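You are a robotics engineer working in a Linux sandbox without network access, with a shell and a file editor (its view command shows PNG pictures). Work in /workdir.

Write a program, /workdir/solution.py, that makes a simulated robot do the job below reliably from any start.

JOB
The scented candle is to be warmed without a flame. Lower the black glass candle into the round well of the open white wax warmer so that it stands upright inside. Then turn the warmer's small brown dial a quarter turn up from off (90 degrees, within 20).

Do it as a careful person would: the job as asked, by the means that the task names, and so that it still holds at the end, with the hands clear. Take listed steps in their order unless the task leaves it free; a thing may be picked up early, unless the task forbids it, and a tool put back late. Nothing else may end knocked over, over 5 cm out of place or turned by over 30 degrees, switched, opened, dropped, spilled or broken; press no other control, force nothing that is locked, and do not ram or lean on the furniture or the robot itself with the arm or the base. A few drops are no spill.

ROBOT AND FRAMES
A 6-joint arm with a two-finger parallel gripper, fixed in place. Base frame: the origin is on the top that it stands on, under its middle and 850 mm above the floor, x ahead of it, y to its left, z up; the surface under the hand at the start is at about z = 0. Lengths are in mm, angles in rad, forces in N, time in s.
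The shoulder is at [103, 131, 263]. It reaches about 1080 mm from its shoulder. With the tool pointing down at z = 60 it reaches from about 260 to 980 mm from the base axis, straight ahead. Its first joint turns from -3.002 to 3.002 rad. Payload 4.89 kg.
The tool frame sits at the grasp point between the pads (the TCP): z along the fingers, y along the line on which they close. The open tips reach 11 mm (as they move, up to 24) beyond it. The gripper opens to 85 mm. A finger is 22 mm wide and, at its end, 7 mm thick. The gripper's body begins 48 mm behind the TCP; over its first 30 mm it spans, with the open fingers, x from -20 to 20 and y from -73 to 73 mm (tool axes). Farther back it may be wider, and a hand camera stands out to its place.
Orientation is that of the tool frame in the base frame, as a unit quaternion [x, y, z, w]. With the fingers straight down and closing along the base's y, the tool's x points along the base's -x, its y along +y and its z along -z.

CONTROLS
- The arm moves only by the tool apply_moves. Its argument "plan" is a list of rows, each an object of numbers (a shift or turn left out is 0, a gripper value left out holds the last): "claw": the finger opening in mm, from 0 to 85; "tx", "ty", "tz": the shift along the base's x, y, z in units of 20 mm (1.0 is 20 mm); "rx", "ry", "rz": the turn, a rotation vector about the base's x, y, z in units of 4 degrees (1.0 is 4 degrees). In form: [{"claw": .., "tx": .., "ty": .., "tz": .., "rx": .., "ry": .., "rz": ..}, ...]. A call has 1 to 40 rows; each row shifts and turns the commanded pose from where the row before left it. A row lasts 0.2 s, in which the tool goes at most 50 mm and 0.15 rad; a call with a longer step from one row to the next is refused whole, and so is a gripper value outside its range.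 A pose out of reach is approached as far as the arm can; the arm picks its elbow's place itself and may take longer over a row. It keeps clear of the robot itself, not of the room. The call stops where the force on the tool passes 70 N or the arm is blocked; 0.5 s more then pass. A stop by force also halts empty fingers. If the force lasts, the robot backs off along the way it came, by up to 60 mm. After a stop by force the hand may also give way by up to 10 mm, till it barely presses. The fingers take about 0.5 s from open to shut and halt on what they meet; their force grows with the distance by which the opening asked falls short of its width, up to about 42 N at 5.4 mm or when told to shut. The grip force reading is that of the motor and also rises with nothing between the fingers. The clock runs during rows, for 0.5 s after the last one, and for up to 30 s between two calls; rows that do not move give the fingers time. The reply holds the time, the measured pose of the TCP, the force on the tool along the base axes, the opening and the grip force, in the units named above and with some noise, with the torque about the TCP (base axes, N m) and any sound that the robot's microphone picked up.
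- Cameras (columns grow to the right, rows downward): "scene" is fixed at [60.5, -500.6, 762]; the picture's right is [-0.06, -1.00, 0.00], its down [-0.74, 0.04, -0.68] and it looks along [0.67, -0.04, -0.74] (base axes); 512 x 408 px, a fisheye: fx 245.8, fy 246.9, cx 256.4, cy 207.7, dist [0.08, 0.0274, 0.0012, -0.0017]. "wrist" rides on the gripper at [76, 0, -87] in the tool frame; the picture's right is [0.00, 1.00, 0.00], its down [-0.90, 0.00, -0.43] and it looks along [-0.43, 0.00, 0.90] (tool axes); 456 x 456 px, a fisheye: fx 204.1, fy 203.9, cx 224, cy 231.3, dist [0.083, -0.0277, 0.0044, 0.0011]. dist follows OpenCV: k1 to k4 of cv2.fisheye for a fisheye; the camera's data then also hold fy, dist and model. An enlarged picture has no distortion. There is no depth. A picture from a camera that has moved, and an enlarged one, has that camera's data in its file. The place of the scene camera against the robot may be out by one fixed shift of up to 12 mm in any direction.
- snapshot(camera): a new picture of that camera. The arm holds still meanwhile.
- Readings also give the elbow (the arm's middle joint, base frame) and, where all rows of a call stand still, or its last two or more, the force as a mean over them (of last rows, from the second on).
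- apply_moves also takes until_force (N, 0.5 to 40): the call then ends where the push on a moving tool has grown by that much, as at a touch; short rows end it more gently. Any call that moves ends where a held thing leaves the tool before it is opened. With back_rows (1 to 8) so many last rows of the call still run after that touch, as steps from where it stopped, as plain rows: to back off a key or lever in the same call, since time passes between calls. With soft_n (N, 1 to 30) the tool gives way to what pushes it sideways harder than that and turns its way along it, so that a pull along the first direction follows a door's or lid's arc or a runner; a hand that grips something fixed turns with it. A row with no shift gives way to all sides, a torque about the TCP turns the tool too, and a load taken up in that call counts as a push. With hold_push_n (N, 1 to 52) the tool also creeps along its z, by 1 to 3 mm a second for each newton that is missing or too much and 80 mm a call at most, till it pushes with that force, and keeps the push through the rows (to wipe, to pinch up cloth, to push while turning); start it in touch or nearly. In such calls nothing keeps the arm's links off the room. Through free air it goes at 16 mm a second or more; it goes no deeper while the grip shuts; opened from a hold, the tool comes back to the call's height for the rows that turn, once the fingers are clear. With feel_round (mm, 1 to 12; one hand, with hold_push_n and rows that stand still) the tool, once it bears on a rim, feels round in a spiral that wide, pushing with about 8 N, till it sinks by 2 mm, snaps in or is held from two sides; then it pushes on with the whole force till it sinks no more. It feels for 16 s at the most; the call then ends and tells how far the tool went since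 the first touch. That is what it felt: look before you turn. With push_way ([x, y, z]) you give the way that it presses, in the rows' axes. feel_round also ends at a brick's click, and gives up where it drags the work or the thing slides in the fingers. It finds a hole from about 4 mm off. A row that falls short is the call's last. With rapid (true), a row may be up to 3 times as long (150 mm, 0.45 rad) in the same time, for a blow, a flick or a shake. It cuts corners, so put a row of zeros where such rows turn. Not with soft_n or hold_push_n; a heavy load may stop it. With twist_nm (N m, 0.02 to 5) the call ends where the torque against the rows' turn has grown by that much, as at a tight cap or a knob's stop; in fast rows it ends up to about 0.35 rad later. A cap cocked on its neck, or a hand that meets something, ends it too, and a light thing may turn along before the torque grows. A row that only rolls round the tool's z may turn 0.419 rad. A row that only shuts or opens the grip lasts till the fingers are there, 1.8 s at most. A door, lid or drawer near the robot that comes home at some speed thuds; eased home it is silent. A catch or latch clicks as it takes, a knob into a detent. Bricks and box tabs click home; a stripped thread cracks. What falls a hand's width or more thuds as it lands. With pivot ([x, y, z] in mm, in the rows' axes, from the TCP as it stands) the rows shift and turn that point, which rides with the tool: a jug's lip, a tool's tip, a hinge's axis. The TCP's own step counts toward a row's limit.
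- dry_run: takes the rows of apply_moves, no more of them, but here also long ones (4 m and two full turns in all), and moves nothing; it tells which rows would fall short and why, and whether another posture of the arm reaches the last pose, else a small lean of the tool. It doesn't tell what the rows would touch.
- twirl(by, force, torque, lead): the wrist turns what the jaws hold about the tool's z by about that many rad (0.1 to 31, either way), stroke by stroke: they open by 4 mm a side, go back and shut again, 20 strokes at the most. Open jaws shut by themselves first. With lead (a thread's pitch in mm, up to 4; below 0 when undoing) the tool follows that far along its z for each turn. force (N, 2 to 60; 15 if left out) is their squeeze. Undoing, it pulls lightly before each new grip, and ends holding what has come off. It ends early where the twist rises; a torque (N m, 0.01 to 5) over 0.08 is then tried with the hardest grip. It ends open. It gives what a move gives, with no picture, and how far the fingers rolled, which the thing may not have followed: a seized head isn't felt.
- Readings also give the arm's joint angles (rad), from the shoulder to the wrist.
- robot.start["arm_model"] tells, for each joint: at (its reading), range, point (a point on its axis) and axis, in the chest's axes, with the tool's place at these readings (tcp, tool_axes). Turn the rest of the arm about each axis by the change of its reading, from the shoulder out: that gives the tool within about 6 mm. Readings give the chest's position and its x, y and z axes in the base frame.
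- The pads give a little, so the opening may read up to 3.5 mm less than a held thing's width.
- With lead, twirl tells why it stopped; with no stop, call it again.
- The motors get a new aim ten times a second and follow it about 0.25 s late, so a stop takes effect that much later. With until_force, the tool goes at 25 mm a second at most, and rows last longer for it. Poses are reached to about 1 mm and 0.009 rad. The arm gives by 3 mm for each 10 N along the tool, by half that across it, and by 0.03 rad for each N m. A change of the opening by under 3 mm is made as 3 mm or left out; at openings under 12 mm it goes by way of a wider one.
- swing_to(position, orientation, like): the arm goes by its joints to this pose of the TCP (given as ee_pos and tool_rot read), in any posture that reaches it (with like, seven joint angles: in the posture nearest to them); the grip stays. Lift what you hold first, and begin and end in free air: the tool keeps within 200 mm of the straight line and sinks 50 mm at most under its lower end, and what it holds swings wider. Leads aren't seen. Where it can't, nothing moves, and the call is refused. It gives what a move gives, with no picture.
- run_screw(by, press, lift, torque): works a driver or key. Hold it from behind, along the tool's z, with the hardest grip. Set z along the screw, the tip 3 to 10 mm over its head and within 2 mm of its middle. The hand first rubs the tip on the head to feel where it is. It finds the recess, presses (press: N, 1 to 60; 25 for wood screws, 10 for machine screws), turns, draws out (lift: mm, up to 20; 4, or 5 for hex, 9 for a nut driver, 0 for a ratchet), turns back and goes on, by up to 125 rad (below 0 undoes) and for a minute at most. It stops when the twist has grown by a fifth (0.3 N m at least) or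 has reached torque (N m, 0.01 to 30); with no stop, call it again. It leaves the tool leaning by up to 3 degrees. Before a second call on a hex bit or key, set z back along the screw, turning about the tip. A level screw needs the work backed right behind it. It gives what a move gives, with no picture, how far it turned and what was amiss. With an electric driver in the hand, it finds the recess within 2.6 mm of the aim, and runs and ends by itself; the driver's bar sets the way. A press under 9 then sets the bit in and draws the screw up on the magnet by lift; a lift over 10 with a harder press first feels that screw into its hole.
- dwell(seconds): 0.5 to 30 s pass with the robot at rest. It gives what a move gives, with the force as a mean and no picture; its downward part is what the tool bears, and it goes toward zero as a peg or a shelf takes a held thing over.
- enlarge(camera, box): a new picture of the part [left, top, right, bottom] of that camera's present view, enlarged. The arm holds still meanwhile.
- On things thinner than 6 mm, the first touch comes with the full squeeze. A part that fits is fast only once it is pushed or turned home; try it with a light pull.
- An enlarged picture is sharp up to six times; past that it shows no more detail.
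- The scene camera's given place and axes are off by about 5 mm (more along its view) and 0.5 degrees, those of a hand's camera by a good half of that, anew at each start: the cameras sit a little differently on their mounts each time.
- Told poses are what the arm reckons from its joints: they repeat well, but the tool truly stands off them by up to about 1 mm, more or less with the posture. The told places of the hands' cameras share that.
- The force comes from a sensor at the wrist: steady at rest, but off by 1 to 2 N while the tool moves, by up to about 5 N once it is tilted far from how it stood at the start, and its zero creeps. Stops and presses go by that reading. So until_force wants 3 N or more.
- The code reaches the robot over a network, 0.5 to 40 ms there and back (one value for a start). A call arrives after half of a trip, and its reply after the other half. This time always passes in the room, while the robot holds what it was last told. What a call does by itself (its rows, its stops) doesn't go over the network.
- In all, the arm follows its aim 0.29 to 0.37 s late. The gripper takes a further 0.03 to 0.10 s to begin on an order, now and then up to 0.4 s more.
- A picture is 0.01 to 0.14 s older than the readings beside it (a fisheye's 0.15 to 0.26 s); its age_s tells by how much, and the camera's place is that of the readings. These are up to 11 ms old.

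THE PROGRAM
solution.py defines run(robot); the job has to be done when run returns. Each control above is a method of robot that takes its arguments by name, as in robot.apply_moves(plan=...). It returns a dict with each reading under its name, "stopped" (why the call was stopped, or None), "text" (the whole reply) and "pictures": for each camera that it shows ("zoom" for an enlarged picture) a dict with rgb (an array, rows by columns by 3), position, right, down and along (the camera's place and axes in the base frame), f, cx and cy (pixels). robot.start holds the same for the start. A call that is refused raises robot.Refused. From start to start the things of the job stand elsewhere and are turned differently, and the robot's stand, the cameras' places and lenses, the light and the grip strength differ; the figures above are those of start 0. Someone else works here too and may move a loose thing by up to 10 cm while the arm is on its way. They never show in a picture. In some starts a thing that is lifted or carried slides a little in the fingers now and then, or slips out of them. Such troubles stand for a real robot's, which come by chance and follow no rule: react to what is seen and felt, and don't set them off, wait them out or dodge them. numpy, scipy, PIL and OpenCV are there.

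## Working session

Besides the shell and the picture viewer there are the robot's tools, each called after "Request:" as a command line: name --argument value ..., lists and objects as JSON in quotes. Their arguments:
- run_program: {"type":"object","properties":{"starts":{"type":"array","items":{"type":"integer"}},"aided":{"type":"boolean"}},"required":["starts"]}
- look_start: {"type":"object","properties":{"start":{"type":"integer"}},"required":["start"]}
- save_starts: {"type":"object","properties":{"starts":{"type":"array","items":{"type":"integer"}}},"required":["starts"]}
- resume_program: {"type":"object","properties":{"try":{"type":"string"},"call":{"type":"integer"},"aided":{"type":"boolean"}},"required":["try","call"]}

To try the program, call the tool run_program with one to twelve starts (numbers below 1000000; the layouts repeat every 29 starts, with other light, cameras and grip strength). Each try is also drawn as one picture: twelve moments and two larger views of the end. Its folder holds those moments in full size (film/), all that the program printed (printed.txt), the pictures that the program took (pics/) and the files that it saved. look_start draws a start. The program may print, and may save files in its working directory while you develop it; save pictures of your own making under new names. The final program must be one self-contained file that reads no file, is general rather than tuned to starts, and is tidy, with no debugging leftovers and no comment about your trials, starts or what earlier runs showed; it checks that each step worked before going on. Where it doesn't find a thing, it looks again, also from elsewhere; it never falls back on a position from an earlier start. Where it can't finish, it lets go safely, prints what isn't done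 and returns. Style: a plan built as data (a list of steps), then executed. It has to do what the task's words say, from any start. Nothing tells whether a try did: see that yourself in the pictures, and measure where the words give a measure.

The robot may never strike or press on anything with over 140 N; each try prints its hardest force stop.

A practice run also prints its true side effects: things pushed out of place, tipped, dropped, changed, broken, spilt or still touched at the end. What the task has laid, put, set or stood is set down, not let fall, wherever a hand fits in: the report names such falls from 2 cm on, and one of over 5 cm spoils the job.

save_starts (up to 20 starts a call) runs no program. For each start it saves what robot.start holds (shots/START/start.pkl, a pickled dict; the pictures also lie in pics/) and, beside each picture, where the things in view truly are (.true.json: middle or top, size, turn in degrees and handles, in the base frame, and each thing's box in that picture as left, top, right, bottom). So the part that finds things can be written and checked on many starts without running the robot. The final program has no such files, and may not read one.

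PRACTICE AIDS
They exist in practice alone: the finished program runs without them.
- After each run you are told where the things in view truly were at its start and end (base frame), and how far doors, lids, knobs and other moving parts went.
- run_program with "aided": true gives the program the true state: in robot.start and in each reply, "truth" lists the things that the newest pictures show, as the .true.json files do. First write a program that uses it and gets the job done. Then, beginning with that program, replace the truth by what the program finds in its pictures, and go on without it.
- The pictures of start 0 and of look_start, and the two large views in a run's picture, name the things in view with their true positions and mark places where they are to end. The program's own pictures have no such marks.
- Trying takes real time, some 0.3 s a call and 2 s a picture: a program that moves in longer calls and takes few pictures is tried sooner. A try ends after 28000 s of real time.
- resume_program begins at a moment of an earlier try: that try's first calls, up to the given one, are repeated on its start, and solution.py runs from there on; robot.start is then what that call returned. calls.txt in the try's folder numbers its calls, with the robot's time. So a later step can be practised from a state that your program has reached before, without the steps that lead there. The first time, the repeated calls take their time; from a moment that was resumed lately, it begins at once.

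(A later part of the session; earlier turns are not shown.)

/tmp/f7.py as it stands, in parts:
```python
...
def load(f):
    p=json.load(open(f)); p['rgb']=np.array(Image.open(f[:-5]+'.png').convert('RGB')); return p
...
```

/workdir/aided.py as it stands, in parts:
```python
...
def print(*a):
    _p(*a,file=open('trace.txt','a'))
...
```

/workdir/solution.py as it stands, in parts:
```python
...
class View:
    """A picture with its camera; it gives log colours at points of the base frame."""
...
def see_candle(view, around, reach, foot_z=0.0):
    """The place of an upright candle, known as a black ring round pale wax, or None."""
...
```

Request:
run_program --starts '[184,185,186,187,188,189,190,191,192,193]'

```text
start 184: the program ran to its end; ended at 156 s after 93 calls; force stops 0; side effects: none; picture: runs/037_start184/film.png
truly, at the start (base frame, mm): scented candle middle [149.0, -281.0, 39.0], turned -137.0 degrees; wax pot top [735.0, -99.0, 60.0], turned -45.0 degrees; wax warmer dial middle [682.0, -192.0, 61.0], turned to 0.0 degrees (shut 0.0, open 180.0); cotton buds box middle [500.0, 207.0, 643.0], turned -47.0 degrees; clay mask tube middle [556.0, 136.0, 660.0], turned 141.0 degrees; day cream jar middle [615.0, 96.0, 624.0], turned -45.0 degrees; serum bottle middle [587.0, 171.0, 655.0], turned -132.0 degrees; serum bottle middle [543.0, 250.0, 655.0], turned 138.0 degrees; uv steriliser plug middle [571.0, 303.0, 150.0], turned -45.0 degrees; nail lamp thirty second button middle [508.0, 46.0, 98.0], slid to -0.0 (shut 0.0, open 4.0); night cream jar middle [663.0, 146.0, 624.0], turned -47.0 degrees; tooth picks box middle [374.0, 312.0, 645.0], turned 136.0 degrees; dental floss box middle [400.0, 340.0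, 635.0], turned -41.0 degrees; nail lamp sixty second button middle [548.0, 6.0, 98.0], slid to -0.0 (shut 0.0, open 4.0); toothpaste tube middle [490.0, 319.0, 675.0], turned 133.0 degrees; uv steriliser lid middle [367.0, 240.0, 64.0], turned to -0.0 degrees (shut 0.0, open 105.0)
truly, at the end (base frame, mm): scented candle middle [737.0, -101.0, 99.0], turned -143.0 degrees; wax pot top [735.0, -99.0, 60.0], turned -45.0 degrees; wax warmer dial middle [683.0, -192.0, 61.0], turned to 90.3 degrees (shut 0.0, open 180.0); brush soap bottle pump middle [635.0, -348.0, 171.0], slid to -0.0 (shut 0.0, open 13.0); wax warmer lid middle [787.0, -47.0, 172.0], turned to 88.0 degrees (shut 0.0, open 88.0); make-up brush middle [719.0, -369.0, 82.0], turned -45.0 degrees; make-up brush middle [759.0, -358.0, 82.0], turned -45.0 degrees; wax warmer middle [714.0, -121.0, 49.0], turned -45.0 degrees; brush soap bottle middle [640.0, -343.0, 73.0], turned -45.0 degrees; make-up brush middle [749.0, -398.0, 82.0], turned -45.0 degrees; soaking cup middle [587.0, -304.0, 35.0], turned -45.0 degrees; wax warmer plug middle [911.0, -37.0, 150.0], turned -45.0 degrees; nail lamp sixty second button middle [548.0, 6.0, 98.0], slid to -0.0 (shut 0.0, open 4.0); brush pot middle [742.0, -375.0, 43.0], turned -45.0 degrees; mouth guard middle [523.0, -205.0, 10.0], turned -45.0 degrees; brush washer start button middle [845.0, -303.0, 37.0], slid to -0.0 (shut 0.0, open 4.0)
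truly, parts that move: wax warmer dial turns from 0 (shut) to 180 (open) degrees: 0 at the start, 0 to 90.3 on the way, 90.3 at the end; nail lamp thirty second button slides from 0 (shut) to 4 (open) mm: -0 at the start, -0 to -0 on the way, -0 at the end; nail lamp sixty second button slides from 0 (shut) to 4 (open) mm: -0 at the start, -0 to -0 on the way, -0 at the end; uv steriliser lid turns from 0 (shut) to 105 (open) degrees: -0 at the start, -0 to -0 on the way, -0 at the end; uv steriliser start button slides from 0 (shut) to 4 (open) mm: -0 at the start, -0 to -0 on the way, -0 at the end; brush soap bottle pump slides from 0 (shut) to 13 (open) mm: -0 at the start, -0 to -0 on the way, -0 at the end; wax warmer lid turns from 0 (shut) to 88 (open) degrees: 88 at the start, 88 to 88 on the way, 88 at the end; electric toothbrush button slides from 0 (shut) to 4 (open) mm: -0 at the start, -0 to -0 on the way, -0 at the end
Could not grip the candle: the candle is no longer where it was seen.
Could not lift the candle: the candle has slipped out of the fingers.
Done: the candle stands in the well and the dial is seen at 90 degrees.

start 185: the program ran to its end; ended at 102 s after 58 calls; force stops 0; side effects: none; picture: runs/037_start185/film.png
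truly, at the start (base frame, mm): scented candle middle [221.0, -361.0, 39.0], turned -29.0 degrees; wax pot top [806.0, -170.0, 60.0], turned -45.0 degrees; wax warmer dial middle [753.0, -262.0, 61.0], turned to 0.0 degrees (shut 0.0, open 180.0); brush soap bottle pump middle [706.0, -419.0, 171.0], slid to -0.0 (shut 0.0, open 13.0); brush soap bottle middle [711.0, -414.0, 73.0], turned -45.0 degrees; cleaning tablet middle [554.0, -316.0, 7.0], turned -45.0 degrees; cleaning tablet middle [575.0, -337.0, 7.0], turned -45.0 degrees; cleaning tablet middle [532.0, -295.0, 7.0], turned -45.0 degrees; nail polish bottle middle [520.0, -237.0, 38.0], turned -25.0 degrees; soaking cup middle [658.0, -375.0, 35.0], turned -45.0 degrees; nail polish bottle middle [495.0, -212.0, 38.0], turned -35.0 degrees; mouth guard dish middle [576.0, -293.0, 6.0], turned -45.0 degrees; mouth guard middle [594.0, -276.0, 10.0], turned -45.0 degrees; nail polish bottle middle [470.0, -187.0, 38.0], turned -45.0 degrees; make-up brush middle [790.0, -440.0, 82.0], turned -45.0 degrees; rinsing cup middle [689.0, -463.0, 30.0], turned -45.0 degrees
truly, at the end (base frame, mm): scented candle middle [807.0, -173.0, 99.0], turned -17.0 degrees; wax pot top [806.0, -170.0, 60.0], turned -45.0 degrees; wax warmer dial middle [753.0, -263.0, 61.0], turned to 90.1 degrees (shut 0.0, open 180.0); brush soap bottle pump middle [706.0, -419.0, 171.0], slid to -0.0 (shut 0.0, open 13.0); wax warmer lid middle [858.0, -118.0, 172.0], turned to 88.0 degrees (shut 0.0, open 88.0); make-up brush middle [790.0, -440.0, 82.0], turned -45.0 degrees; wax warmer middle [785.0, -191.0, 49.0], turned -45.0 degrees; make-up brush middle [830.0, -429.0, 82.0], turned -45.0 degrees; brush soap bottle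 middle [711.0, -414.0, 73.0], turned -45.0 degrees; make-up brush middle [819.0, -469.0, 82.0], turned -45.0 degrees; soaking cup middle [658.0, -375.0, 35.0], turned -45.0 degrees; nail lamp sixty second button middle [619.0, -64.0, 98.0], slid to -0.0 (shut 0.0, open 4.0); wax warmer plug middle [982.0, -107.0, 150.0], turned -45.0 degrees; brush pot middle [813.0, -445.0, 43.0], turned -45.0 degrees; mouth guard middle [594.0, -276.0, 10.0], turned -45.0 degrees; brush washer start button middle [916.0, -374.0, 37.0], slid to -0.0 (shut 0.0, open 4.0)
truly, parts that move: wax warmer dial turns from 0 (shut) to 180 (open) degrees: 0 at the start, 0 to 90.1 on the way, 90.1 at the end; brush soap bottle pump slides from 0 (shut) to 13 (open) mm: -0 at the start, -0 to -0 on the way, -0 at the end; nail lamp sixty second button slides from 0 (shut) to 4 (open) mm: -0 at the start, -0 to -0 on the way, -0 at the end; wax warmer lid turns from 0 (shut) to 88 (open) degrees: 88 at the start, 88 to 88 on the way, 88 at the end; nail lamp thirty second button slides from 0 (shut) to 4 (open) mm: -0 at the start, -0 to -0 on the way, -0 at the end; brush washer start button slides from 0 (shut) to 4 (open) mm: -0 at the start, -0 to -0 on the way, -0 at the end
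Done: the candle stands in the well and the dial is seen at 90 degrees.

start 186: the program ran to its end; ended at 96 s after 56 calls; force stops 0; side effects: none; picture: runs/037_start186/film.png
truly, at the start (base frame, mm): scented candle middle [426.0, -339.0, 39.0], turned 94.0 degrees; wax pot top [776.0, -177.0, 60.0], turned -46.0 degrees; wax warmer dial middle [722.0, -269.0, 61.0], turned to 0.0 degrees (shut 0.0, open 180.0); nail lamp thirty second button middle [544.0, 11.0, 98.0], slid to -0.0 (shut 0.0, open 4.0); nail lamp sixty second button middle [583.0, -29.0, 98.0], slid to -0.0 (shut 0.0, open 4.0); nail lamp middle [583.0, 11.0, 48.0], turned -45.0 degrees; uv steriliser start button middle [410.0, 85.0, 43.0], slid to -0.0 (shut 0.0, open 4.0); nail tip stand middle [438.0, -56.0, 17.0], turned -45.0 degrees; nail polish bottle middle [389.0, -106.0, 38.0], turned -35.0 degrees; nail polish bottle middle [364.0, -81.0, 38.0], turned -45.0 degrees; nail polish bottle middle [414.0, -131.0, 38.0], turned -25.0 degrees; day cream jar middle [651.0, 61.0, 624.0], turned -45.0 degrees; nail polish bottle middle [435.0, -152.0, 38.0], turned -45.0 degrees; nail tip stand middle [509.0, -127.0, 17.0], turned -45.0 degrees; nail polish bottle middle [460.0, -177.0, 38.0], turned -35.0 degrees; uv steriliser lid middle [402.0, 205.0, 64.0], turned to -0.0 degrees (shut 0.0, open 105.0)
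truly, at the end (base frame, mm): scented candle middle [775.0, -178.0, 99.0], turned 104.0 degrees; wax pot top [776.0, -177.0, 60.0], turned -46.0 degrees; wax warmer dial middle [721.0, -269.0, 61.0], turned to 89.9 degrees (shut 0.0, open 180.0); brush soap bottle pump middle [670.0, -383.0, 171.0], slid to -0.0 (shut 0.0, open 13.0); wax warmer lid middle [828.0, -126.0, 172.0], turned to 88.0 degrees (shut 0.0, open 88.0); make-up brush middle [755.0, -404.0, 82.0], turned -45.0 degrees; make-up brush middle [795.0, -393.0, 82.0], turned -45.0 degrees; brush soap bottle middle [675.0, -378.0, 73.0], turned -45.0 degrees; make-up brush middle [784.0, -433.0, 82.0], turned -45.0 degrees; wax warmer middle [754.0, -198.0, 49.0], turned -46.0 degrees; soaking cup middle [622.0, -339.0, 35.0], turned -45.0 degrees; brush pot middle [778.0, -410.0, 43.0], turned -45.0 degrees; brush washer start button middle [881.0, -338.0, 37.0], slid to -0.0 (shut 0.0, open 4.0); rinsing cup middle [654.0, -428.0, 30.0], turned -45.0 degrees; brush washer middle [897.0, -290.0, 63.0], turned -45.0 degrees; mouth guard middle [559.0, -240.0, 10.0], turned -45.0 degrees
truly, parts that move: wax warmer dial turns from 0 (shut) to 180 (open) degrees: 0 at the start, 0 to 89.9 on the way, 89.9 at the end; nail lamp thirty second button slides from 0 (shut) to 4 (open) mm: -0 at the start, -0 to -0 on the way, -0 at the end; nail lamp sixty second button slides from 0 (shut) to 4 (open) mm: -0 at the start, -0 to -0 on the way, -0 at the end; uv steriliser start button slides from 0 (shut) to 4 (open) mm: -0 at the start, -0 to -0 on the way, -0 at the end; uv steriliser lid turns from 0 (shut) to 105 (open) degrees: -0 at the start, -0 to -0 on the way, -0 at the end; brush soap bottle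 pump slides from 0 (shut) to 13 (open) mm: -0 at the start, -0 to -0 on the way, -0 at the end; wax warmer lid turns from 0 (shut) to 88 (open) degrees: 88 at the start, 88 to 88 on the way, 88 at the end; top bench drawer slides from 0 (shut) to 400 (open) mm: 0 at the start, 0 to 0 on the way, 0 at the end
Done: the candle stands in the well and the dial is seen at 90 degrees.

start 187: the program ran to its end; ended at 99 s after 58 calls; force stops 0; side effects: none; picture: runs/037_start187/film.png
truly, at the start (base frame, mm): scented candle middle [254.0, -385.0, 39.0], turned -162.0 degrees; wax pot top [764.0, -164.0, 60.0], turned -47.0 degrees; wax warmer dial middle [707.0, -254.0, 61.0], turned to 0.0 degrees (shut 0.0, open 180.0); brush soap bottle pump middle [706.0, -418.0, 171.0], slid to -0.0 (shut 0.0, open 13.0); cleaning tablet middle [533.0, -295.0, 7.0], turned -45.0 degrees; cleaning tablet middle [554.0, -316.0, 7.0], turned -45.0 degrees; nail polish bottle middle [520.0, -237.0, 38.0], turned -25.0 degrees; nail polish bottle middle [495.0, -212.0, 38.0], turned -35.0 degrees; cleaning tablet middle [575.0, -337.0, 7.0], turned -45.0 degrees; nail polish bottle middle [470.0, -187.0, 38.0], turned -45.0 degrees; nail polish bottle middle [449.0, -166.0, 38.0], turned -25.0 degrees; mouth guard dish middle [576.0, -293.0, 6.0], turned -45.0 degrees; nail polish bottle middle [424.0, -141.0, 38.0], turned -35.0 degrees; mouth guard middle [594.0, -276.0, 10.0], turned -45.0 degrees; soaking cup middle [658.0, -375.0, 35.0], turned -45.0 degrees; nail polish bottle middle [400.0, -117.0, 38.0], turned -45.0 degrees
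truly, at the end (base frame, mm): scented candle middle [765.0, -164.0, 99.0], turned -146.0 degrees; wax pot top [764.0, -164.0, 60.0], turned -47.0 degrees; wax warmer dial middle [708.0, -255.0, 61.0], turned to 91.0 degrees (shut 0.0, open 180.0); brush soap bottle pump middle [706.0, -418.0, 171.0], slid to -0.0 (shut 0.0, open 13.0); wax warmer lid middle [817.0, -114.0, 172.0], turned to 88.0 degrees (shut 0.0, open 88.0); wax warmer middle [742.0, -184.0, 49.0], turned -47.0 degrees; brush soap bottle middle [711.0, -413.0, 73.0], turned -45.0 degrees; make-up brush middle [790.0, -440.0, 82.0], turned -45.0 degrees; make-up brush middle [830.0, -428.0, 82.0], turned -45.0 degrees; nail lamp sixty second button middle [619.0, -64.0, 98.0], slid to -0.0 (shut 0.0, open 4.0); soaking cup middle [658.0, -375.0, 35.0], turned -45.0 degrees; mouth guard middle [594.0, -276.0, 10.0], turned -45.0 degrees; make-up brush middle [820.0, -468.0, 82.0], turned -45.0 degrees; mouth guard dish middle [576.0, -293.0, 6.0], turned -45.0 degrees; cleaning tablet middle [575.0, -337.0, 7.0], turned -45.0 degrees; nail polish bottle middle [520.0, -237.0, 38.0], turned -25.0 degrees
truly, parts that move: wax warmer dial turns from 0 (shut) to 180 (open) degrees: 0 at the start, 0 to 91 on the way, 91 at the end; brush soap bottle pump slides from 0 (shut) to 13 (open) mm: -0 at the start, -0 to -0 on the way, -0 at the end; wax warmer lid turns from 0 (shut) to 88 (open) degrees: 88 at the start, 88 to 88 on the way, 88 at the end; nail lamp sixty second button slides from 0 (shut) to 4 (open) mm: -0 at the start, -0 to -0 on the way, -0 at the end; nail lamp thirty second button slides from 0 (shut) to 4 (open) mm: -0 at the start, -0 to -0 on the way, -0 at the end; top bench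 drawer slides from 0 (shut) to 400 (open) mm: 0 at the start, 0 to 0 on the way, 0 at the end; uv steriliser start button slides from 0 (shut) to 4 (open) mm: -0 at the start, -0 to -0 on the way, -0 at the end
Done: the candle stands in the well and the dial is seen at 90 degrees.

start 188: the program ran to its end; ended at 101 s after 58 calls; force stops 0; side effects: none; picture: runs/037_start188/film.png
truly, at the start (base frame, mm): scented candle middle [308.0, -270.0, 39.0], turned 132.0 degrees; wax pot top [726.0, -126.0, 60.0], turned -29.0 degrees; wax warmer dial middle [700.0, -230.0, 61.0], turned to 0.0 degrees (shut 0.0, open 180.0); nail lamp thirty second button middle [508.0, 46.0, 98.0], slid to -0.0 (shut 0.0, open 4.0); nail lamp sixty second button middle [548.0, 7.0, 98.0], slid to -0.0 (shut 0.0, open 4.0); day cream jar middle [615.0, 97.0, 624.0], turned -45.0 degrees; nail lamp middle [548.0, 46.0, 48.0], turned -45.0 degrees; clay mask tube middle [556.0, 137.0, 660.0], turned 141.0 degrees; nail tip stand middle [403.0, -21.0, 17.0], turned -45.0 degrees; nail polish bottle middle [378.0, -95.0, 38.0], turned -25.0 degrees; nail polish bottle middle [400.0, -117.0, 38.0], turned -45.0 degrees; nail polish bottle middle [354.0, -71.0, 38.0], turned -35.0 degrees; toothpaste tube middle [655.0, 41.0, 675.0], turned -50.0 degrees; nail tip stand middle [474.0, -92.0, 17.0], turned -45.0 degrees; nail polish bottle middle [424.0, -141.0, 38.0], turned -35.0 degrees; uv steriliser start button middle [375.0, 120.0, 43.0], slid to -0.0 (shut 0.0, open 4.0)
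truly, at the end (base frame, mm): scented candle middle [726.0, -126.0, 99.0], turned 167.0 degrees; wax pot top [726.0, -126.0, 60.0], turned -30.0 degrees; wax warmer dial middle [700.0, -230.0, 61.0], turned to 89.2 degrees (shut 0.0, open 180.0); brush soap bottle pump middle [635.0, -348.0, 171.0], slid to -0.0 (shut 0.0, open 13.0); wax warmer lid middle [762.0, -62.0, 172.0], turned to 88.0 degrees (shut 0.0, open 88.0); make-up brush middle [720.0, -369.0, 82.0], turned -45.0 degrees; make-up brush middle [759.0, -358.0, 82.0], turned -45.0 degrees; brush soap bottle middle [640.0, -343.0, 73.0], turned -45.0 degrees; make-up brush middle [749.0, -398.0, 82.0], turned -45.0 degrees; wax warmer middle [711.0, -152.0, 49.0], turned -30.0 degrees; soaking cup middle [587.0, -304.0, 35.0], turned -45.0 degrees; brush pot middle [743.0, -374.0, 43.0], turned -45.0 degrees; brush washer start button middle [845.0, -303.0, 37.0], slid to -0.0 (shut 0.0, open 4.0); brush washer middle [862.0, -255.0, 63.0], turned -45.0 degrees; rinsing cup middle [619.0, -392.0, 30.0], turned -45.0 degrees; wax warmer plug middle [911.0, -36.0, 150.0], turned -45.0 degrees
truly, parts that move: wax warmer dial turns from 0 (shut) to 180 (open) degrees: 0 at the start, 0 to 89.2 on the way, 89.2 at the end; nail lamp thirty second button slides from 0 (shut) to 4 (open) mm: -0 at the start, -0 to -0 on the way, -0 at the end; nail lamp sixty second button slides from 0 (shut) to 4 (open) mm: -0 at the start, -0 to -0 on the way, -0 at the end; uv steriliser start button slides from 0 (shut) to 4 (open) mm: -0 at the start, -0 to -0 on the way, -0 at the end; brush soap bottle pump slides from 0 (shut) to 13 (open) mm: -0 at the start, -0 to -0 on the way, -0 at the end; wax warmer lid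 turns from 0 (shut) to 88 (open) degrees: 88 at the start, 88 to 88 on the way, 88 at the end; brush washer start button slides from 0 (shut) to 4 (open) mm: -0 at the start, -0 to -0 on the way, -0 at the end
Done: the candle stands in the well and the dial is seen at 90 degrees.

start 189: the program ran to its end; ended at 99 s after 56 calls; force stops 0; side effects: none; picture: runs/037_start189/film.png
truly, at the start (base frame, mm): scented candle middle [544.0, -442.0, 39.0], turned 144.0 degrees; wax warmer dial middle [718.0, -227.0, 61.0], turned to 0.0 degrees (shut 0.0, open 180.0); night cream jar middle [476.0, 233.0, 624.0], turned -47.0 degrees; cotton buds box middle [536.0, 171.0, 643.0], turned -47.0 degrees; tooth picks box middle [409.0, 277.0, 645.0], turned 136.0 degrees; clay mask tube middle [591.0, 101.0, 660.0], turned 141.0 degrees; uv steriliser plug middle [607.0, 267.0, 150.0], turned -45.0 degrees; day cream jar middle [651.0, 61.0, 624.0], turned -45.0 degrees; nail lamp thirty second button middle [544.0, 11.0, 98.0], slid to -0.0 (shut 0.0, open 4.0); dental floss box middle [360.0, 323.0, 635.0], turned -50.0 degrees; uv steriliser lid middle [402.0, 204.0, 64.0], turned to -0.0 degrees (shut 0.0, open 105.0); uv steriliser start button middle [410.0, 85.0, 43.0], slid to -0.0 (shut 0.0, open 4.0); nail lamp sixty second button middle [583.0, -29.0, 98.0], slid to -0.0 (shut 0.0, open 4.0); nail lamp middle [583.0, 11.0, 48.0], turned -45.0 degrees; uv steriliser middle [388.0, 190.0, 29.0], turned -45.0 degrees; kids paste tube middle [319.0, 373.0, 655.0], turned -43.0 degrees
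truly, at the end (base frame, mm): scented candle middle [770.0, -134.0, 99.0], turned 136.0 degrees; wax warmer dial middle [718.0, -228.0, 61.0], turned to 90.3 degrees (shut 0.0, open 180.0); brush soap bottle pump middle [670.0, -383.0, 171.0], slid to -0.0 (shut 0.0, open 13.0); wax warmer lid middle [822.0, -83.0, 172.0], turned to 88.0 degrees (shut 0.0, open 88.0); make-up brush middle [755.0, -405.0, 82.0], turned -45.0 degrees; make-up brush middle [795.0, -393.0, 82.0], turned -45.0 degrees; wax warmer middle [750.0, -156.0, 49.0], turned -45.0 degrees; brush soap bottle middle [675.0, -378.0, 73.0], turned -45.0 degrees; make-up brush middle [784.0, -433.0, 82.0], turned -45.0 degrees; soaking cup middle [622.0, -339.0, 35.0], turned -45.0 degrees; nail lamp sixty second button middle [583.0, -29.0, 98.0], slid to -0.0 (shut 0.0, open 4.0); wax warmer plug middle [946.0, -72.0, 150.0], turned -45.0 degrees; brush pot middle [778.0, -410.0, 43.0], turned -45.0 degrees; mouth guard middle [559.0, -240.0, 10.0], turned -45.0 degrees; brush washer start button middle [880.0, -339.0, 37.0], slid to -0.0 (shut 0.0, open 4.0); brush washer middle [897.0, -291.0, 63.0], turned -45.0 degrees
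truly, parts that move: wax warmer dial turns from 0 (shut) to 180 (open) degrees: 0 at the start, 0 to 90.3 on the way, 90.3 at the end; nail lamp thirty second button slides from 0 (shut) to 4 (open) mm: -0 at the start, -0 to -0 on the way, -0 at the end; uv steriliser lid turns from 0 (shut) to 105 (open) degrees: -0 at the start, -0 to -0 on the way, -0 at the end; uv steriliser start button slides from 0 (shut) to 4 (open) mm: -0 at the start, -0 to -0 on the way, -0 at the end; nail lamp sixty second button slides from 0 (shut) to 4 (open) mm: -0 at the start, -0 to -0 on the way, -0 at the end; brush soap bottle pump slides from 0 (shut) to 13 (open) mm: -0 at the start, -0 to -0 on the way, -0 at the end; wax warmer lid turns from 0 (shut) to 88 (open) degrees: 88 at the start, 88 to 88 on the way, 88 at the end; brush washer start button slides from 0 (shut) to 4 (open) mm: -0 at the start, -0 to -0 on the way, -0 at the end
Done: the candle stands in the well and the dial is seen at 90 degrees.

start 190: the program ran to its end; ended at 140 s after 76 calls; force stops 0; side effects: none; picture: runs/037_start190/film.png
truly, at the start (base frame, mm): scented candle middle [268.0, -245.0, 39.0], turned 100.0 degrees; wax pot top [735.0, -99.0, 60.0], turned -45.0 degrees; wax warmer dial middle [682.0, -192.0, 61.0], turned to 0.0 degrees (shut 0.0, open 180.0); brush soap bottle pump middle [635.0, -348.0, 171.0], slid to -0.0 (shut 0.0, open 13.0); brush soap bottle middle [640.0, -343.0, 73.0], turned -45.0 degrees; make-up brush middle [719.0, -369.0, 82.0], turned -45.0 degrees; soaking cup middle [587.0, -304.0, 35.0], turned -45.0 degrees; rinsing cup middle [619.0, -392.0, 30.0], turned -45.0 degrees; cleaning tablet middle [504.0,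 -267.0, 7.0], turned -45.0 degrees; make-up brush middle [749.0, -398.0, 82.0], turned -45.0 degrees; make-up brush middle [759.0, -358.0, 82.0], turned -45.0 degrees; cleaning tablet middle [483.0, -245.0, 7.0], turned -45.0 degrees; mouth guard middle [523.0, -205.0, 10.0], turned -45.0 degrees; cleaning tablet middle [462.0, -224.0, 7.0], turned -45.0 degrees; mouth guard dish middle [506.0, -223.0, 6.0], turned -45.0 degrees; nail polish bottle middle [449.0, -166.0, 38.0], turned -25.0 degrees
truly, at the end (base frame, mm): scented candle middle [733.0, -98.0, 99.0], turned 18.0 degrees; wax pot top [735.0, -98.0, 60.0], turned -46.0 degrees; wax warmer dial middle [681.0, -191.0, 61.0], turned to 90.2 degrees (shut 0.0, open 180.0); brush soap bottle pump middle [635.0, -348.0, 171.0], slid to -0.0 (shut 0.0, open 13.0); wax warmer lid middle [787.0, -47.0, 172.0], turned to 88.0 degrees (shut 0.0, open 88.0); make-up brush middle [719.0, -369.0, 82.0], turned -45.0 degrees; wax warmer middle [714.0, -119.0, 49.0], turned -46.0 degrees; make-up brush middle [759.0, -358.0, 82.0], turned -45.0 degrees; brush soap bottle middle [640.0, -343.0, 73.0], turned -45.0 degrees; make-up brush middle [749.0, -398.0, 82.0], turned -45.0 degrees; soaking cup middle [587.0, -304.0, 35.0], turned -45.0 degrees; wax warmer plug middle [911.0, -37.0, 150.0], turned -45.0 degrees; nail lamp sixty second button middle [548.0, 6.0, 98.0], slid to -0.0 (shut 0.0, open 4.0); brush pot middle [742.0, -375.0, 43.0], turned -45.0 degrees; mouth guard middle [523.0, -205.0, 10.0], turned -45.0 degrees; brush washer start button middle [845.0, -303.0, 37.0], slid to -0.0 (shut 0.0, open 4.0)
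truly, parts that move: wax warmer dial turns from 0 (shut) to 180 (open) degrees: 0 at the start, 0 to 90.2 on the way, 90.2 at the end; brush soap bottle pump slides from 0 (shut) to 13 (open) mm: -0 at the start, -0 to -0 on the way, -0 at the end; wax warmer lid turns from 0 (shut) to 88 (open) degrees: 88 at the start, 88 to 88 on the way, 88 at the end; nail lamp sixty second button slides from 0 (shut) to 4 (open) mm: -0 at the start, -0 to -0 on the way, -0 at the end; nail lamp thirty second button slides from 0 (shut) to 4 (open) mm: -0 at the start, -0 to -0 on the way, -0 at the end; brush washer start button slides from 0 (shut) to 4 (open) mm: -0 at the start, -0 to -0 on the way, -0 at the end
Could not grip the candle: the candle is no longer where it was seen.
Done: the candle stands in the well and the dial is seen at 90 degrees.

start 191: the program ran to its end; ended at 114 s after 66 calls; force stops 0; side effects: none; picture: runs/037_start191/film.png
truly, at the start (base frame, mm): scented candle middle [446.0, -328.0, 39.0], turned 136.0 degrees; wax pot top [739.0, -125.0, 60.0], turned 35.0 degrees; wax warmer dial middle [822.0, -193.0, 61.0], turned to 0.0 degrees (shut 0.0, open 180.0); wax warmer lid middle [697.0, -66.0, 172.0], turned to 87.8 degrees (shut 0.0, open 88.0); day cream jar middle [651.0, 61.0, 624.0], turned -45.0 degrees; nail lamp thirty second button middle [544.0, 11.0, 98.0], slid to -0.0 (shut 0.0, open 4.0); nail lamp sixty second button middle [583.0, -29.0, 98.0], slid to -0.0 (shut 0.0, open 4.0); clay mask tube middle [591.0, 101.0, 660.0], turned 141.0 degrees; night cream jar middle [699.0, 111.0, 624.0], turned -47.0 degrees; serum bottle middle [623.0, 136.0, 655.0], turned -132.0 degrees; cotton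 buds box middle [536.0, 171.0, 643.0], turned -47.0 degrees; toothpaste tube middle [690.0, 5.0, 675.0], turned -50.0 degrees; serum bottle middle [722.0, 38.0, 655.0], turned -41.0 degrees; nail lamp plug middle [776.0, 98.0, 150.0], turned -45.0 degrees; nail lamp middle [583.0, 11.0, 48.0], turned -45.0 degrees; serum bottle middle [578.0, 215.0, 655.0], turned 138.0 degrees
truly, at the end (base frame, mm): scented candle middle [742.0, -126.0, 99.0], turned -129.0 degrees; wax pot top [740.0, -126.0, 60.0], turned 36.0 degrees; wax warmer dial middle [823.0, -193.0, 61.0], turned to 89.5 degrees (shut 0.0, open 180.0); wax warmer plug middle [946.0, -72.0, 150.0], turned -45.0 degrees; wax warmer lid middle [698.0, -66.0, 172.0], turned to 87.9 degrees (shut 0.0, open 88.0); wax warmer middle [758.0, -150.0, 49.0], turned 36.0 degrees; wax warmer cord middle [830.0, -53.0, 53.0]; make-up brush middle [795.0, -393.0, 82.0], turned -45.0 degrees; brush soap bottle pump middle [670.0, -383.0, 171.0], slid to -0.0 (shut 0.0, open 13.0); brush washer middle [897.0, -290.0, 63.0], turned -45.0 degrees; brush washer plug middle [1074.0, -199.0, 150.0], turned -45.0 degrees; make-up brush middle [755.0, -404.0, 82.0], turned -45.0 degrees; brush washer start button middle [881.0, -338.0, 37.0], slid to -0.0 (shut 0.0, open 4.0); make-up brush middle [784.0, -433.0, 82.0], turned -45.0 degrees; brush soap bottle middle [675.0, -378.0, 73.0], turned -45.0 degrees; nail lamp plug middle [776.0, 98.0, 150.0], turned -45.0 degrees
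truly, parts that move: wax warmer dial turns from 0 (shut) to 180 (open) degrees: 0 at the start, 0 to 89.5 on the way, 89.5 at the end; wax warmer lid turns from 0 (shut) to 88 (open) degrees: 87.8 at the start, 87.8 to 87.9 on the way, 87.9 at the end; nail lamp thirty second button slides from 0 (shut) to 4 (open) mm: -0 at the start, -0 to -0 on the way, -0 at the end; nail lamp sixty second button slides from 0 (shut) to 4 (open) mm: -0 at the start, -0 to -0 on the way, -0 at the end; uv steriliser start button slides from 0 (shut) to 4 (open) mm: -0 at the start, -0 to -0 on the way, -0 at the end; uv steriliser lid turns from 0 (shut) to 105 (open) degrees: -0 at the start, -0 to -0 on the way, -0 at the end; brush soap bottle pump slides from 0 (shut) to 13 (open) mm: -0 at the start, -0 to -0 on the way, -0 at the end; top bench drawer slides from 0 (shut) to 400 (open) mm: 0 at the start, 0 to 0 on the way, 0 at the end
Could not grip the candle: the candle is no longer where it was seen.
Done: the candle stands in the well and the dial is seen at 90 degrees.

start 192: the program ran to its end; ended at 100 s after 58 calls; force stops 0; side effects: none; picture: runs/037_start192/film.png
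truly, at the start (base frame, mm): scented candle middle [273.0, -262.0, 39.0], turned 108.0 degrees; wax pot top [806.0, -169.0, 60.0], turned -45.0 degrees; wax warmer dial middle [753.0, -262.0, 61.0], turned to 0.0 degrees (shut 0.0, open 180.0); brush soap bottle pump middle [706.0, -418.0, 171.0], slid to -0.0 (shut 0.0, open 13.0); nail polish bottle middle [520.0, -237.0, 38.0], turned -25.0 degrees; nail polish bottle middle [495.0, -212.0, 38.0], turned -35.0 degrees; cleaning tablet middle [533.0, -295.0, 7.0], turned -45.0 degrees; cleaning tablet middle [554.0, -316.0, 7.0], turned -45.0 degrees; cleaning tablet middle [575.0, -337.0, 7.0], turned -45.0 degrees; nail polish bottle middle [470.0, -187.0, 38.0], turned -45.0 degrees; brush soap bottle middle [711.0, -413.0, 73.0], turned -45.0 degrees; mouth guard dish middle [576.0, -293.0, 6.0], turned -45.0 degrees; mouth guard middle [594.0, -276.0, 10.0], turned -45.0 degrees; soaking cup middle [658.0, -375.0, 35.0], turned -45.0 degrees; nail polish bottle middle [449.0, -166.0, 38.0], turned -25.0 degrees; nail polish bottle middle [424.0, -141.0, 38.0], turned -35.0 degrees
truly, at the end (base frame, mm): scented candle middle [805.0, -170.0, 99.0], turned 126.0 degrees; wax pot top [806.0, -169.0, 60.0], turned -45.0 degrees; wax warmer dial middle [752.0, -261.0, 61.0], turned to 88.9 degrees (shut 0.0, open 180.0); brush soap bottle pump middle [706.0, -418.0, 171.0], slid to -0.0 (shut 0.0, open 13.0); wax warmer lid middle [858.0, -118.0, 172.0], turned to 88.0 degrees (shut 0.0, open 88.0); make-up brush middle [790.0, -440.0, 82.0], turned -45.0 degrees; wax warmer middle [785.0, -190.0, 49.0], turned -45.0 degrees; make-up brush middle [830.0, -428.0, 82.0], turned -45.0 degrees; brush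 soap bottle middle [711.0, -413.0, 73.0], turned -45.0 degrees; make-up brush middle [820.0, -468.0, 82.0], turned -45.0 degrees; soaking cup middle [658.0, -375.0, 35.0], turned -45.0 degrees; wax warmer plug middle [982.0, -107.0, 150.0], turned -45.0 degrees; nail lamp sixty second button middle [619.0, -64.0, 98.0], slid to -0.0 (shut 0.0, open 4.0); brush pot middle [813.0, -445.0, 43.0], turned -45.0 degrees; mouth guard middle [594.0, -276.0, 10.0], turned -45.0 degrees; brush washer start button middle [916.0, -374.0, 37.0], slid to -0.0 (shut 0.0, open 4.0)
truly, parts that move: wax warmer dial turns from 0 (shut) to 180 (open) degrees: 0 at the start, 0 to 89.6 on the way, 88.9 at the end; brush soap bottle pump slides from 0 (shut) to 13 (open) mm: -0 at the start, -0 to -0 on the way, -0 at the end; nail lamp sixty second button slides from 0 (shut) to 4 (open) mm: -0 at the start, -0 to -0 on the way, -0 at the end; wax warmer lid turns from 0 (shut) to 88 (open) degrees: 88 at the start, 88 to 88 on the way, 88 at the end; nail lamp thirty second button slides from 0 (shut) to 4 (open) mm: -0 at the start, -0 to -0 on the way, -0 at the end; brush washer start button slides from 0 (shut) to 4 (open) mm: -0 at the start, -0 to -0 on the way, -0 at the end
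Done: the candle stands in the well and the dial is seen at 88 degrees.

start 193: the program ran to its end; ended at 92 s after 54 calls; force stops 0; side effects: none; picture: runs/037_start193/film.png
truly, at the start (base frame, mm): scented candle middle [419.0, -307.0, 39.0], turned 140.0 degrees; wax pot top [745.0, -195.0, 60.0], turned -118.0 degrees; wax warmer dial middle [641.0, -171.0, 61.0], turned to 0.0 degrees (shut 0.0, open 180.0); nail lamp thirty second button middle [544.0, 11.0, 98.0], slid to -0.0 (shut 0.0, open 4.0); nail lamp sixty second button middle [583.0, -29.0, 98.0], slid to -0.0 (shut 0.0, open 4.0); nail lamp middle [583.0, 11.0, 48.0], turned -45.0 degrees; uv steriliser start button middle [410.0, 85.0, 43.0], slid to -0.0 (shut 0.0, open 4.0); uv steriliser plug middle [607.0, 268.0, 150.0], turned -45.0 degrees; serum bottle middle [776.0, -85.0, 655.0], turned -40.0 degrees; nail lamp plug middle [776.0, 98.0, 150.0], turned -45.0 degrees; nail tip stand middle [438.0, -56.0, 17.0], turned -45.0 degrees; nail polish bottle middle [389.0, -106.0, 38.0], turned -35.0 degrees; nail polish bottle middle [414.0, -131.0, 38.0], turned -25.0 degrees; nail polish bottle middle [364.0, -81.0, 38.0], turned -45.0 degrees; nail tip stand middle [509.0, -127.0, 17.0], turned -45.0 degrees; nail polish bottle middle [435.0, -152.0, 38.0], turned -45.0 degrees
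truly, at the end (base frame, mm): scented candle middle [745.0, -195.0, 99.0], turned 84.0 degrees; wax pot top [745.0, -195.0, 60.0], turned -118.0 degrees; wax warmer dial middle [641.0, -171.0, 61.0], turned to 90.3 degrees (shut 0.0, open 180.0); wax warmer lid middle [809.0, -229.0, 172.0], turned to 87.3 degrees (shut 0.0, open 88.0); nail lamp sixty second button middle [583.0, -29.0, 98.0], slid to -0.0 (shut 0.0, open 4.0); brush soap bottle pump middle [670.0, -383.0, 171.0], slid to -0.0 (shut 0.0, open 13.0); wax warmer middle [719.0, -181.0, 49.0], turned -118.0 degrees; nail lamp thirty second button middle [544.0, 11.0, 98.0], slid to -0.0 (shut 0.0, open 4.0); mouth guard middle [559.0, -240.0, 10.0], turned -45.0 degrees; nail lamp middle [583.0, 11.0, 48.0], turned -45.0 degrees; nail tip stand middle [509.0, -127.0, 17.0], turned -45.0 degrees; nail polish bottle middle [484.0, -201.0, 38.0], turned -25.0 degrees; brush soap bottle middle [675.0, -378.0, 73.0], turned -45.0 degrees; soaking cup middle [622.0, -339.0, 35.0], turned -45.0 degrees; mouth guard dish middle [541.0, -258.0, 6.0], turned -45.0 degrees; nail polish bottle middle [460.0, -177.0, 38.0], turned -35.0 degrees
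truly, parts that move: wax warmer dial turns from 0 (shut) to 180 (open) degrees: 0 at the start, 0 to 90.5 on the way, 90.3 at the end; nail lamp thirty second button slides from 0 (shut) to 4 (open) mm: -0 at the start, -0 to -0 on the way, -0 at the end; nail lamp sixty second button slides from 0 (shut) to 4 (open) mm: -0 at the start, -0 to -0 on the way, -0 at the end; uv steriliser start button slides from 0 (shut) to 4 (open) mm: -0 at the start, -0 to -0 on the way, -0 at the end; uv steriliser lid turns from 0 (shut) to 105 (open) degrees: -0 at the start, -0 to -0 on the way, -0 at the end; brush soap bottle pump slides from 0 (shut) to 13 (open) mm: -0 at the start, -0 to -0 on the way, -0 at the end; wax warmer lid turns from 0 (shut) to 88 (open) degrees: 87.3 at the start, 87.3 to 87.3 on the way, 87.3 at the end; brush washer start button slides from 0 (shut) to 4 (open) mm: -0 at the start, -0 to -0 on the way, -0 at the end
Done: the candle stands in the well and the dial is seen at 90 degrees.
```

View /workdir/runs/037_start184/film.png

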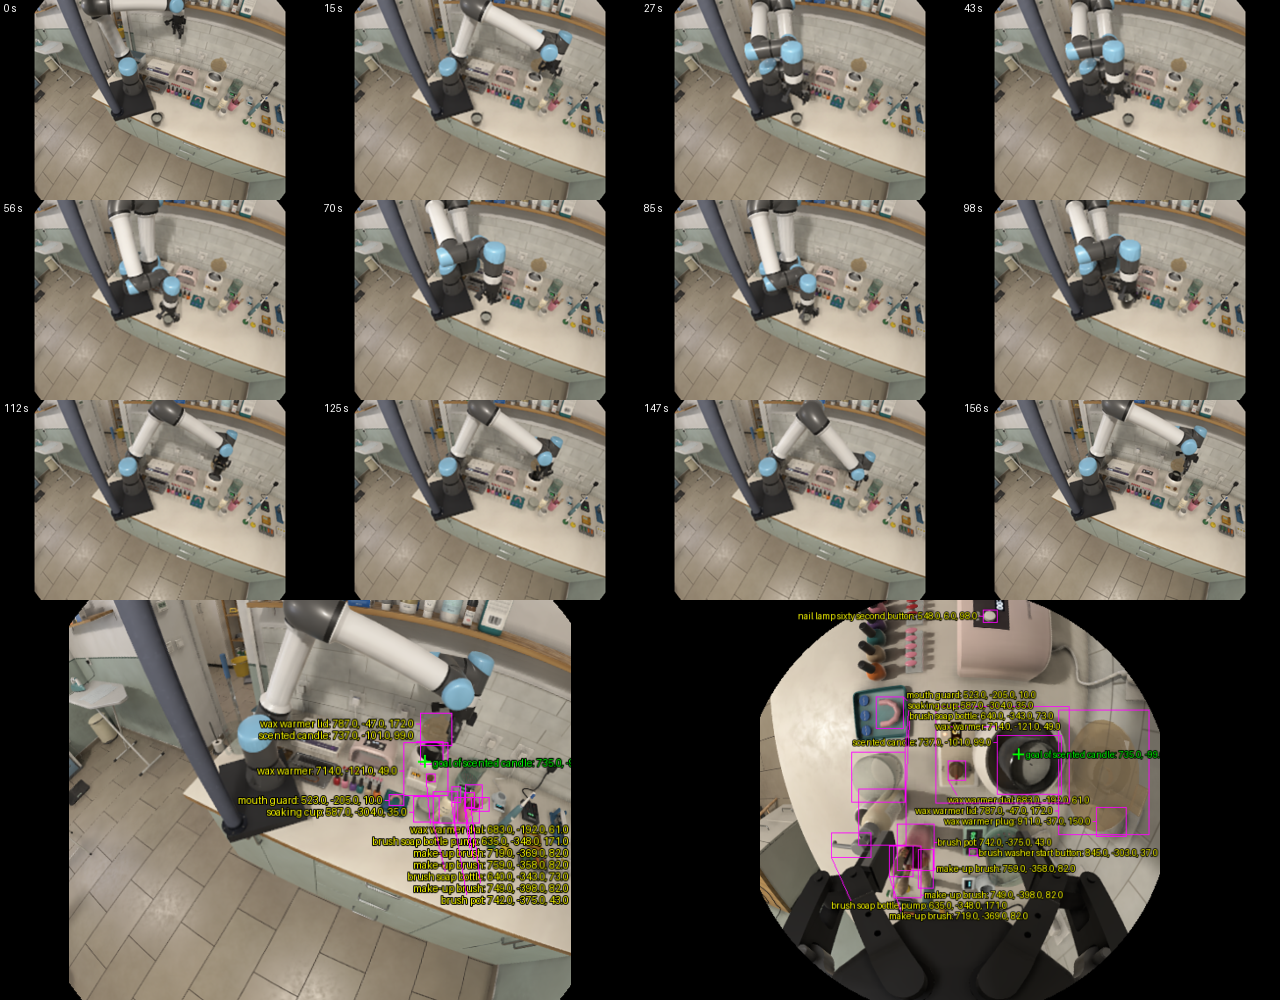

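```bash
cd /workdir && for s in 184 190 191; do echo == $s; cat runs/037_start$s/printed.txt; head -50 runs/037_start$s/calls.txt | tr '\n' ';'; echo; ls runs/037_start$s/pics | grep png | tr '\n' ' '; echo; done
```

```text
== 184
Could not grip the candle: the candle is no longer where it was seen.
Could not lift the candle: the candle has slipped out of the fingers.
Done: the candle stands in the well and the dial is seen at 90 degrees.
1 2.2 s apply_moves;2 2.2 s snapshot;3 6.5 s apply_moves;4 6.5 s snapshot;5 9.7 s apply_moves;6 9.7 s snapshot;7 11.4 s apply_moves;8 11.4 s snapshot;9 14.6 s apply_moves;10 14.6 s snapshot;11 17.6 s apply_moves;12 17.6 s snapshot;13 20.6 s apply_moves;14 20.6 s snapshot;15 24.6 s apply_moves;16 24.6 s snapshot;17 27.2 s apply_moves;18 27.2 s snapshot;19 29.3 s apply_moves;20 29.3 s dry_run;21 31.1 s apply_moves;22 37.7 s apply_moves;23 37.8 s snapshot;24 38.6 s apply_moves;25 41.0 s apply_moves;26 41.9 s apply_moves;27 43.5 s apply_moves;28 43.5 s snapshot;29 45.7 s apply_moves;30 45.7 s snapshot;31 48.0 s apply_moves;32 48.0 s dry_run;33 49.8 s apply_moves;34 56.4 s apply_moves;35 56.5 s snapshot;36 58.1 s apply_moves;37 58.1 s snapshot;38 59.8 s apply_moves;39 63.4 s apply_moves;40 65.1 s apply_moves;41 65.1 s snapshot;42 67.0 s apply_moves;43 68.0 s apply_moves;44 70.3 s apply_moves;45 71.5 s apply_moves;46 73.1 s apply_moves;47 73.1 s snapshot;48 75.5 s apply_moves;49 75.5 s snapshot;50 77.2 s apply_moves;
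000_scene.png 000_wrist.png 002_wrist.png 005_wrist.png 007_wrist.png 009_wrist.png 012_wrist.png 014_wrist.png 017_wrist.png 019_wrist.png 022_wrist.png 028_wrist.png 034_wrist.png 036_wrist.png 043_wrist.png 045_wrist.png 050_wrist.png 057_wrist.png 060_wrist.png 066_wrist.png 068_wrist.png 073_wrist.png 076_wrist.png 079_wrist.png 082_wrist.png 090_wrist.png 096_wrist.png 097_zoom.png 100_wrist.png 101_zoom.png 110_wrist.png 111_zoom.png 
== 190
Could not grip the candle: the candle is no longer where it was seen.
Done: the candle stands in the well and the dial is seen at 90 degrees.
1 2.1 s apply_moves;2 2.1 s snapshot;3 5.5 s apply_moves;4 5.5 s snapshot;5 8.7 s apply_moves;6 8.8 s snapshot;7 10.5 s apply_moves;8 10.5 s snapshot;9 13.8 s apply_moves;10 13.8 s snapshot;11 16.9 s apply_moves;12 16.9 s snapshot;13 19.6 s apply_moves;14 19.6 s snapshot;15 21.3 s apply_moves;16 21.3 s dry_run;17 23.2 s apply_moves;18 29.7 s apply_moves;19 29.7 s snapshot;20 30.7 s apply_moves;21 33.2 s apply_moves;22 34.0 s apply_moves;23 35.7 s apply_moves;24 35.8 s snapshot;25 37.8 s apply_moves;26 37.8 s snapshot;27 40.1 s apply_moves;28 40.2 s dry_run;29 48.9 s apply_moves;30 52.5 s apply_moves;31 52.6 s dry_run;32 54.5 s apply_moves;33 54.5 s dry_run;34 56.4 s apply_moves;35 61.4 s apply_moves;36 61.5 s snapshot;37 63.2 s apply_moves;38 63.2 s snapshot;39 65.0 s apply_moves;40 70.2 s apply_moves;41 72.0 s apply_moves;42 72.0 s snapshot;43 75.9 s apply_moves;44 75.9 s snapshot;45 84.6 s apply_moves;46 87.7 s apply_moves;47 87.7 s snapshot;48 91.1 s apply_moves;49 93.3 s apply_moves;50 93.4 s snapshot;
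000_scene.png 000_wrist.png 002_wrist.png 005_wrist.png 007_wrist.png 010_wrist.png 012_wrist.png 015_wrist.png 017_wrist.png 024_wrist.png 030_wrist.png 032_wrist.png 045_wrist.png 047_wrist.png 052_wrist.png 055_wrist.png 059_wrist.png 063_wrist.png 070_wrist.png 077_wrist.png 078_zoom.png 081_wrist.png 082_zoom.png 092_wrist.png 093_zoom.png 
== 191
Could not grip the candle: the candle is no longer where it was seen.
Done: the candle stands in the well and the dial is seen at 90 degrees.
1 2.2 s apply_moves;2 2.2 s snapshot;3 5.7 s apply_moves;4 5.7 s snapshot;5 10.4 s apply_moves;6 10.4 s snapshot;7 12.1 s apply_moves;8 12.1 s snapshot;9 16.6 s apply_moves;10 16.7 s snapshot;11 18.5 s apply_moves;12 18.5 s dry_run;13 20.4 s apply_moves;14 27.0 s apply_moves;15 27.0 s snapshot;16 27.9 s apply_moves;17 30.3 s apply_moves;18 31.1 s apply_moves;19 32.7 s apply_moves;20 32.7 s snapshot;21 34.7 s apply_moves;22 34.7 s snapshot;23 36.8 s apply_moves;24 36.8 s dry_run;25 38.6 s apply_moves;26 45.3 s apply_moves;27 45.3 s snapshot;28 46.9 s apply_moves;29 46.9 s snapshot;30 48.6 s apply_moves;31 52.2 s apply_moves;32 54.3 s apply_moves;33 54.3 s snapshot;34 58.1 s apply_moves;35 58.1 s snapshot;36 63.0 s apply_moves;37 63.0 s snapshot;38 66.2 s apply_moves;39 68.5 s apply_moves;40 68.5 s snapshot;41 70.1 s apply_moves;42 75.4 s apply_moves;43 76.6 s apply_moves;44 77.6 s apply_moves;45 79.7 s apply_moves;46 79.7 s snapshot;47 81.9 s apply_moves;48 83.3 s apply_moves;49 88.0 s apply_moves;50 89.6 s apply_moves;
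000_scene.png 000_wrist.png 002_wrist.png 005_wrist.png 007_wrist.png 010_wrist.png 012_wrist.png 019_wrist.png 025_wrist.png 027_wrist.png 034_wrist.png 036_wrist.png 041_wrist.png 044_wrist.png 046_wrist.png 050_wrist.png 057_wrist.png 064_wrist.png 065_zoom.png 068_wrist.png 069_zoom.png 079_wrist.png 080_zoom.png 
```

```bash
cd /workdir && cat > /tmp/chk.py <<'E'
import json, numpy as np, sys
from PIL import Image
sys.path.insert(0,'/workdir')
import solution as S
def view(p):
    d=json.load(open(p+'.json')); d['rgb']=np.array(Image.open(p+'.png').convert('RGB')); 
    for k in('position','right','down','along'): d[k]=np.array(d[k])
    if 'f' not in d: d['f']=d['fx']
    return S.View(d)
ims=[]
for s,c,ps in ((184,(149,-281),('022','028','036','045','050','060')),(190,(268,-245),('017','024','030','032')),(191,(446,-328),('012','019','025','027'))):
    for p in ps:
        b=f'runs/037_start{s}/pics/{p}_wrist'
        v=view(b); r=S.see_candle(v,np.array(c,float),200.)
        print(s,p,np.round(v.camera['position']),None if r is None else np.round(r))
E
python3 /tmp/chk.py
python3 - <<'E'
from PIL import Image
W=Image.new('RGB',(1425,800))
for i,s in enumerate(range(184,194)):
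    im=Image.open(f'/workdir/runs/037_start{s}/film.png').crop((640,600,1280,1000)).crop((120,0,520,400)).resize((285,285))
    W.paste(im,((i%5)*285,(i//5)*400))
    import glob
    z=sorted(glob.glob(f'/workdir/runs/037_start{s}/pics/*_zoom.png'))[-1]
    W.paste(Image.open(z).resize((115,115)),((i%5)*285+85,(i//5)*400+285))
W.save('/workdir/final_ends.png')
E
```

```text
184 022 [  95. -338.  352.] [ 153. -280.]
184 028 [ 116. -347.  186.] [ 221. -312.]
184 036 [ 167. -367.  352.] [ 220. -312.]
184 045 [ 150. -345.  185.] [ 220. -313.]
184 050 [ 150. -346.  144.] [ 219. -316.]
184 060 [ 158. -347.  352.] [ 212. -292.]
190 017 [ 210. -297.  352.] [ 266. -244.]
190 024 [ 208. -294.  187.] [ 243. -190.]
190 030 [ 208. -293.  353.] [ 243. -188.]
190 032 [ 190. -242.  352.] [ 244. -190.]
191 012 [ 395. -379.  352.] [ 450. -325.]
191 019 [ 392. -374.  186.] [ 420. -267.]
191 025 [ 391. -373.  352.] [ 422. -267.]
191 027 [ 369. -321.  352.] [ 422. -267.]
```

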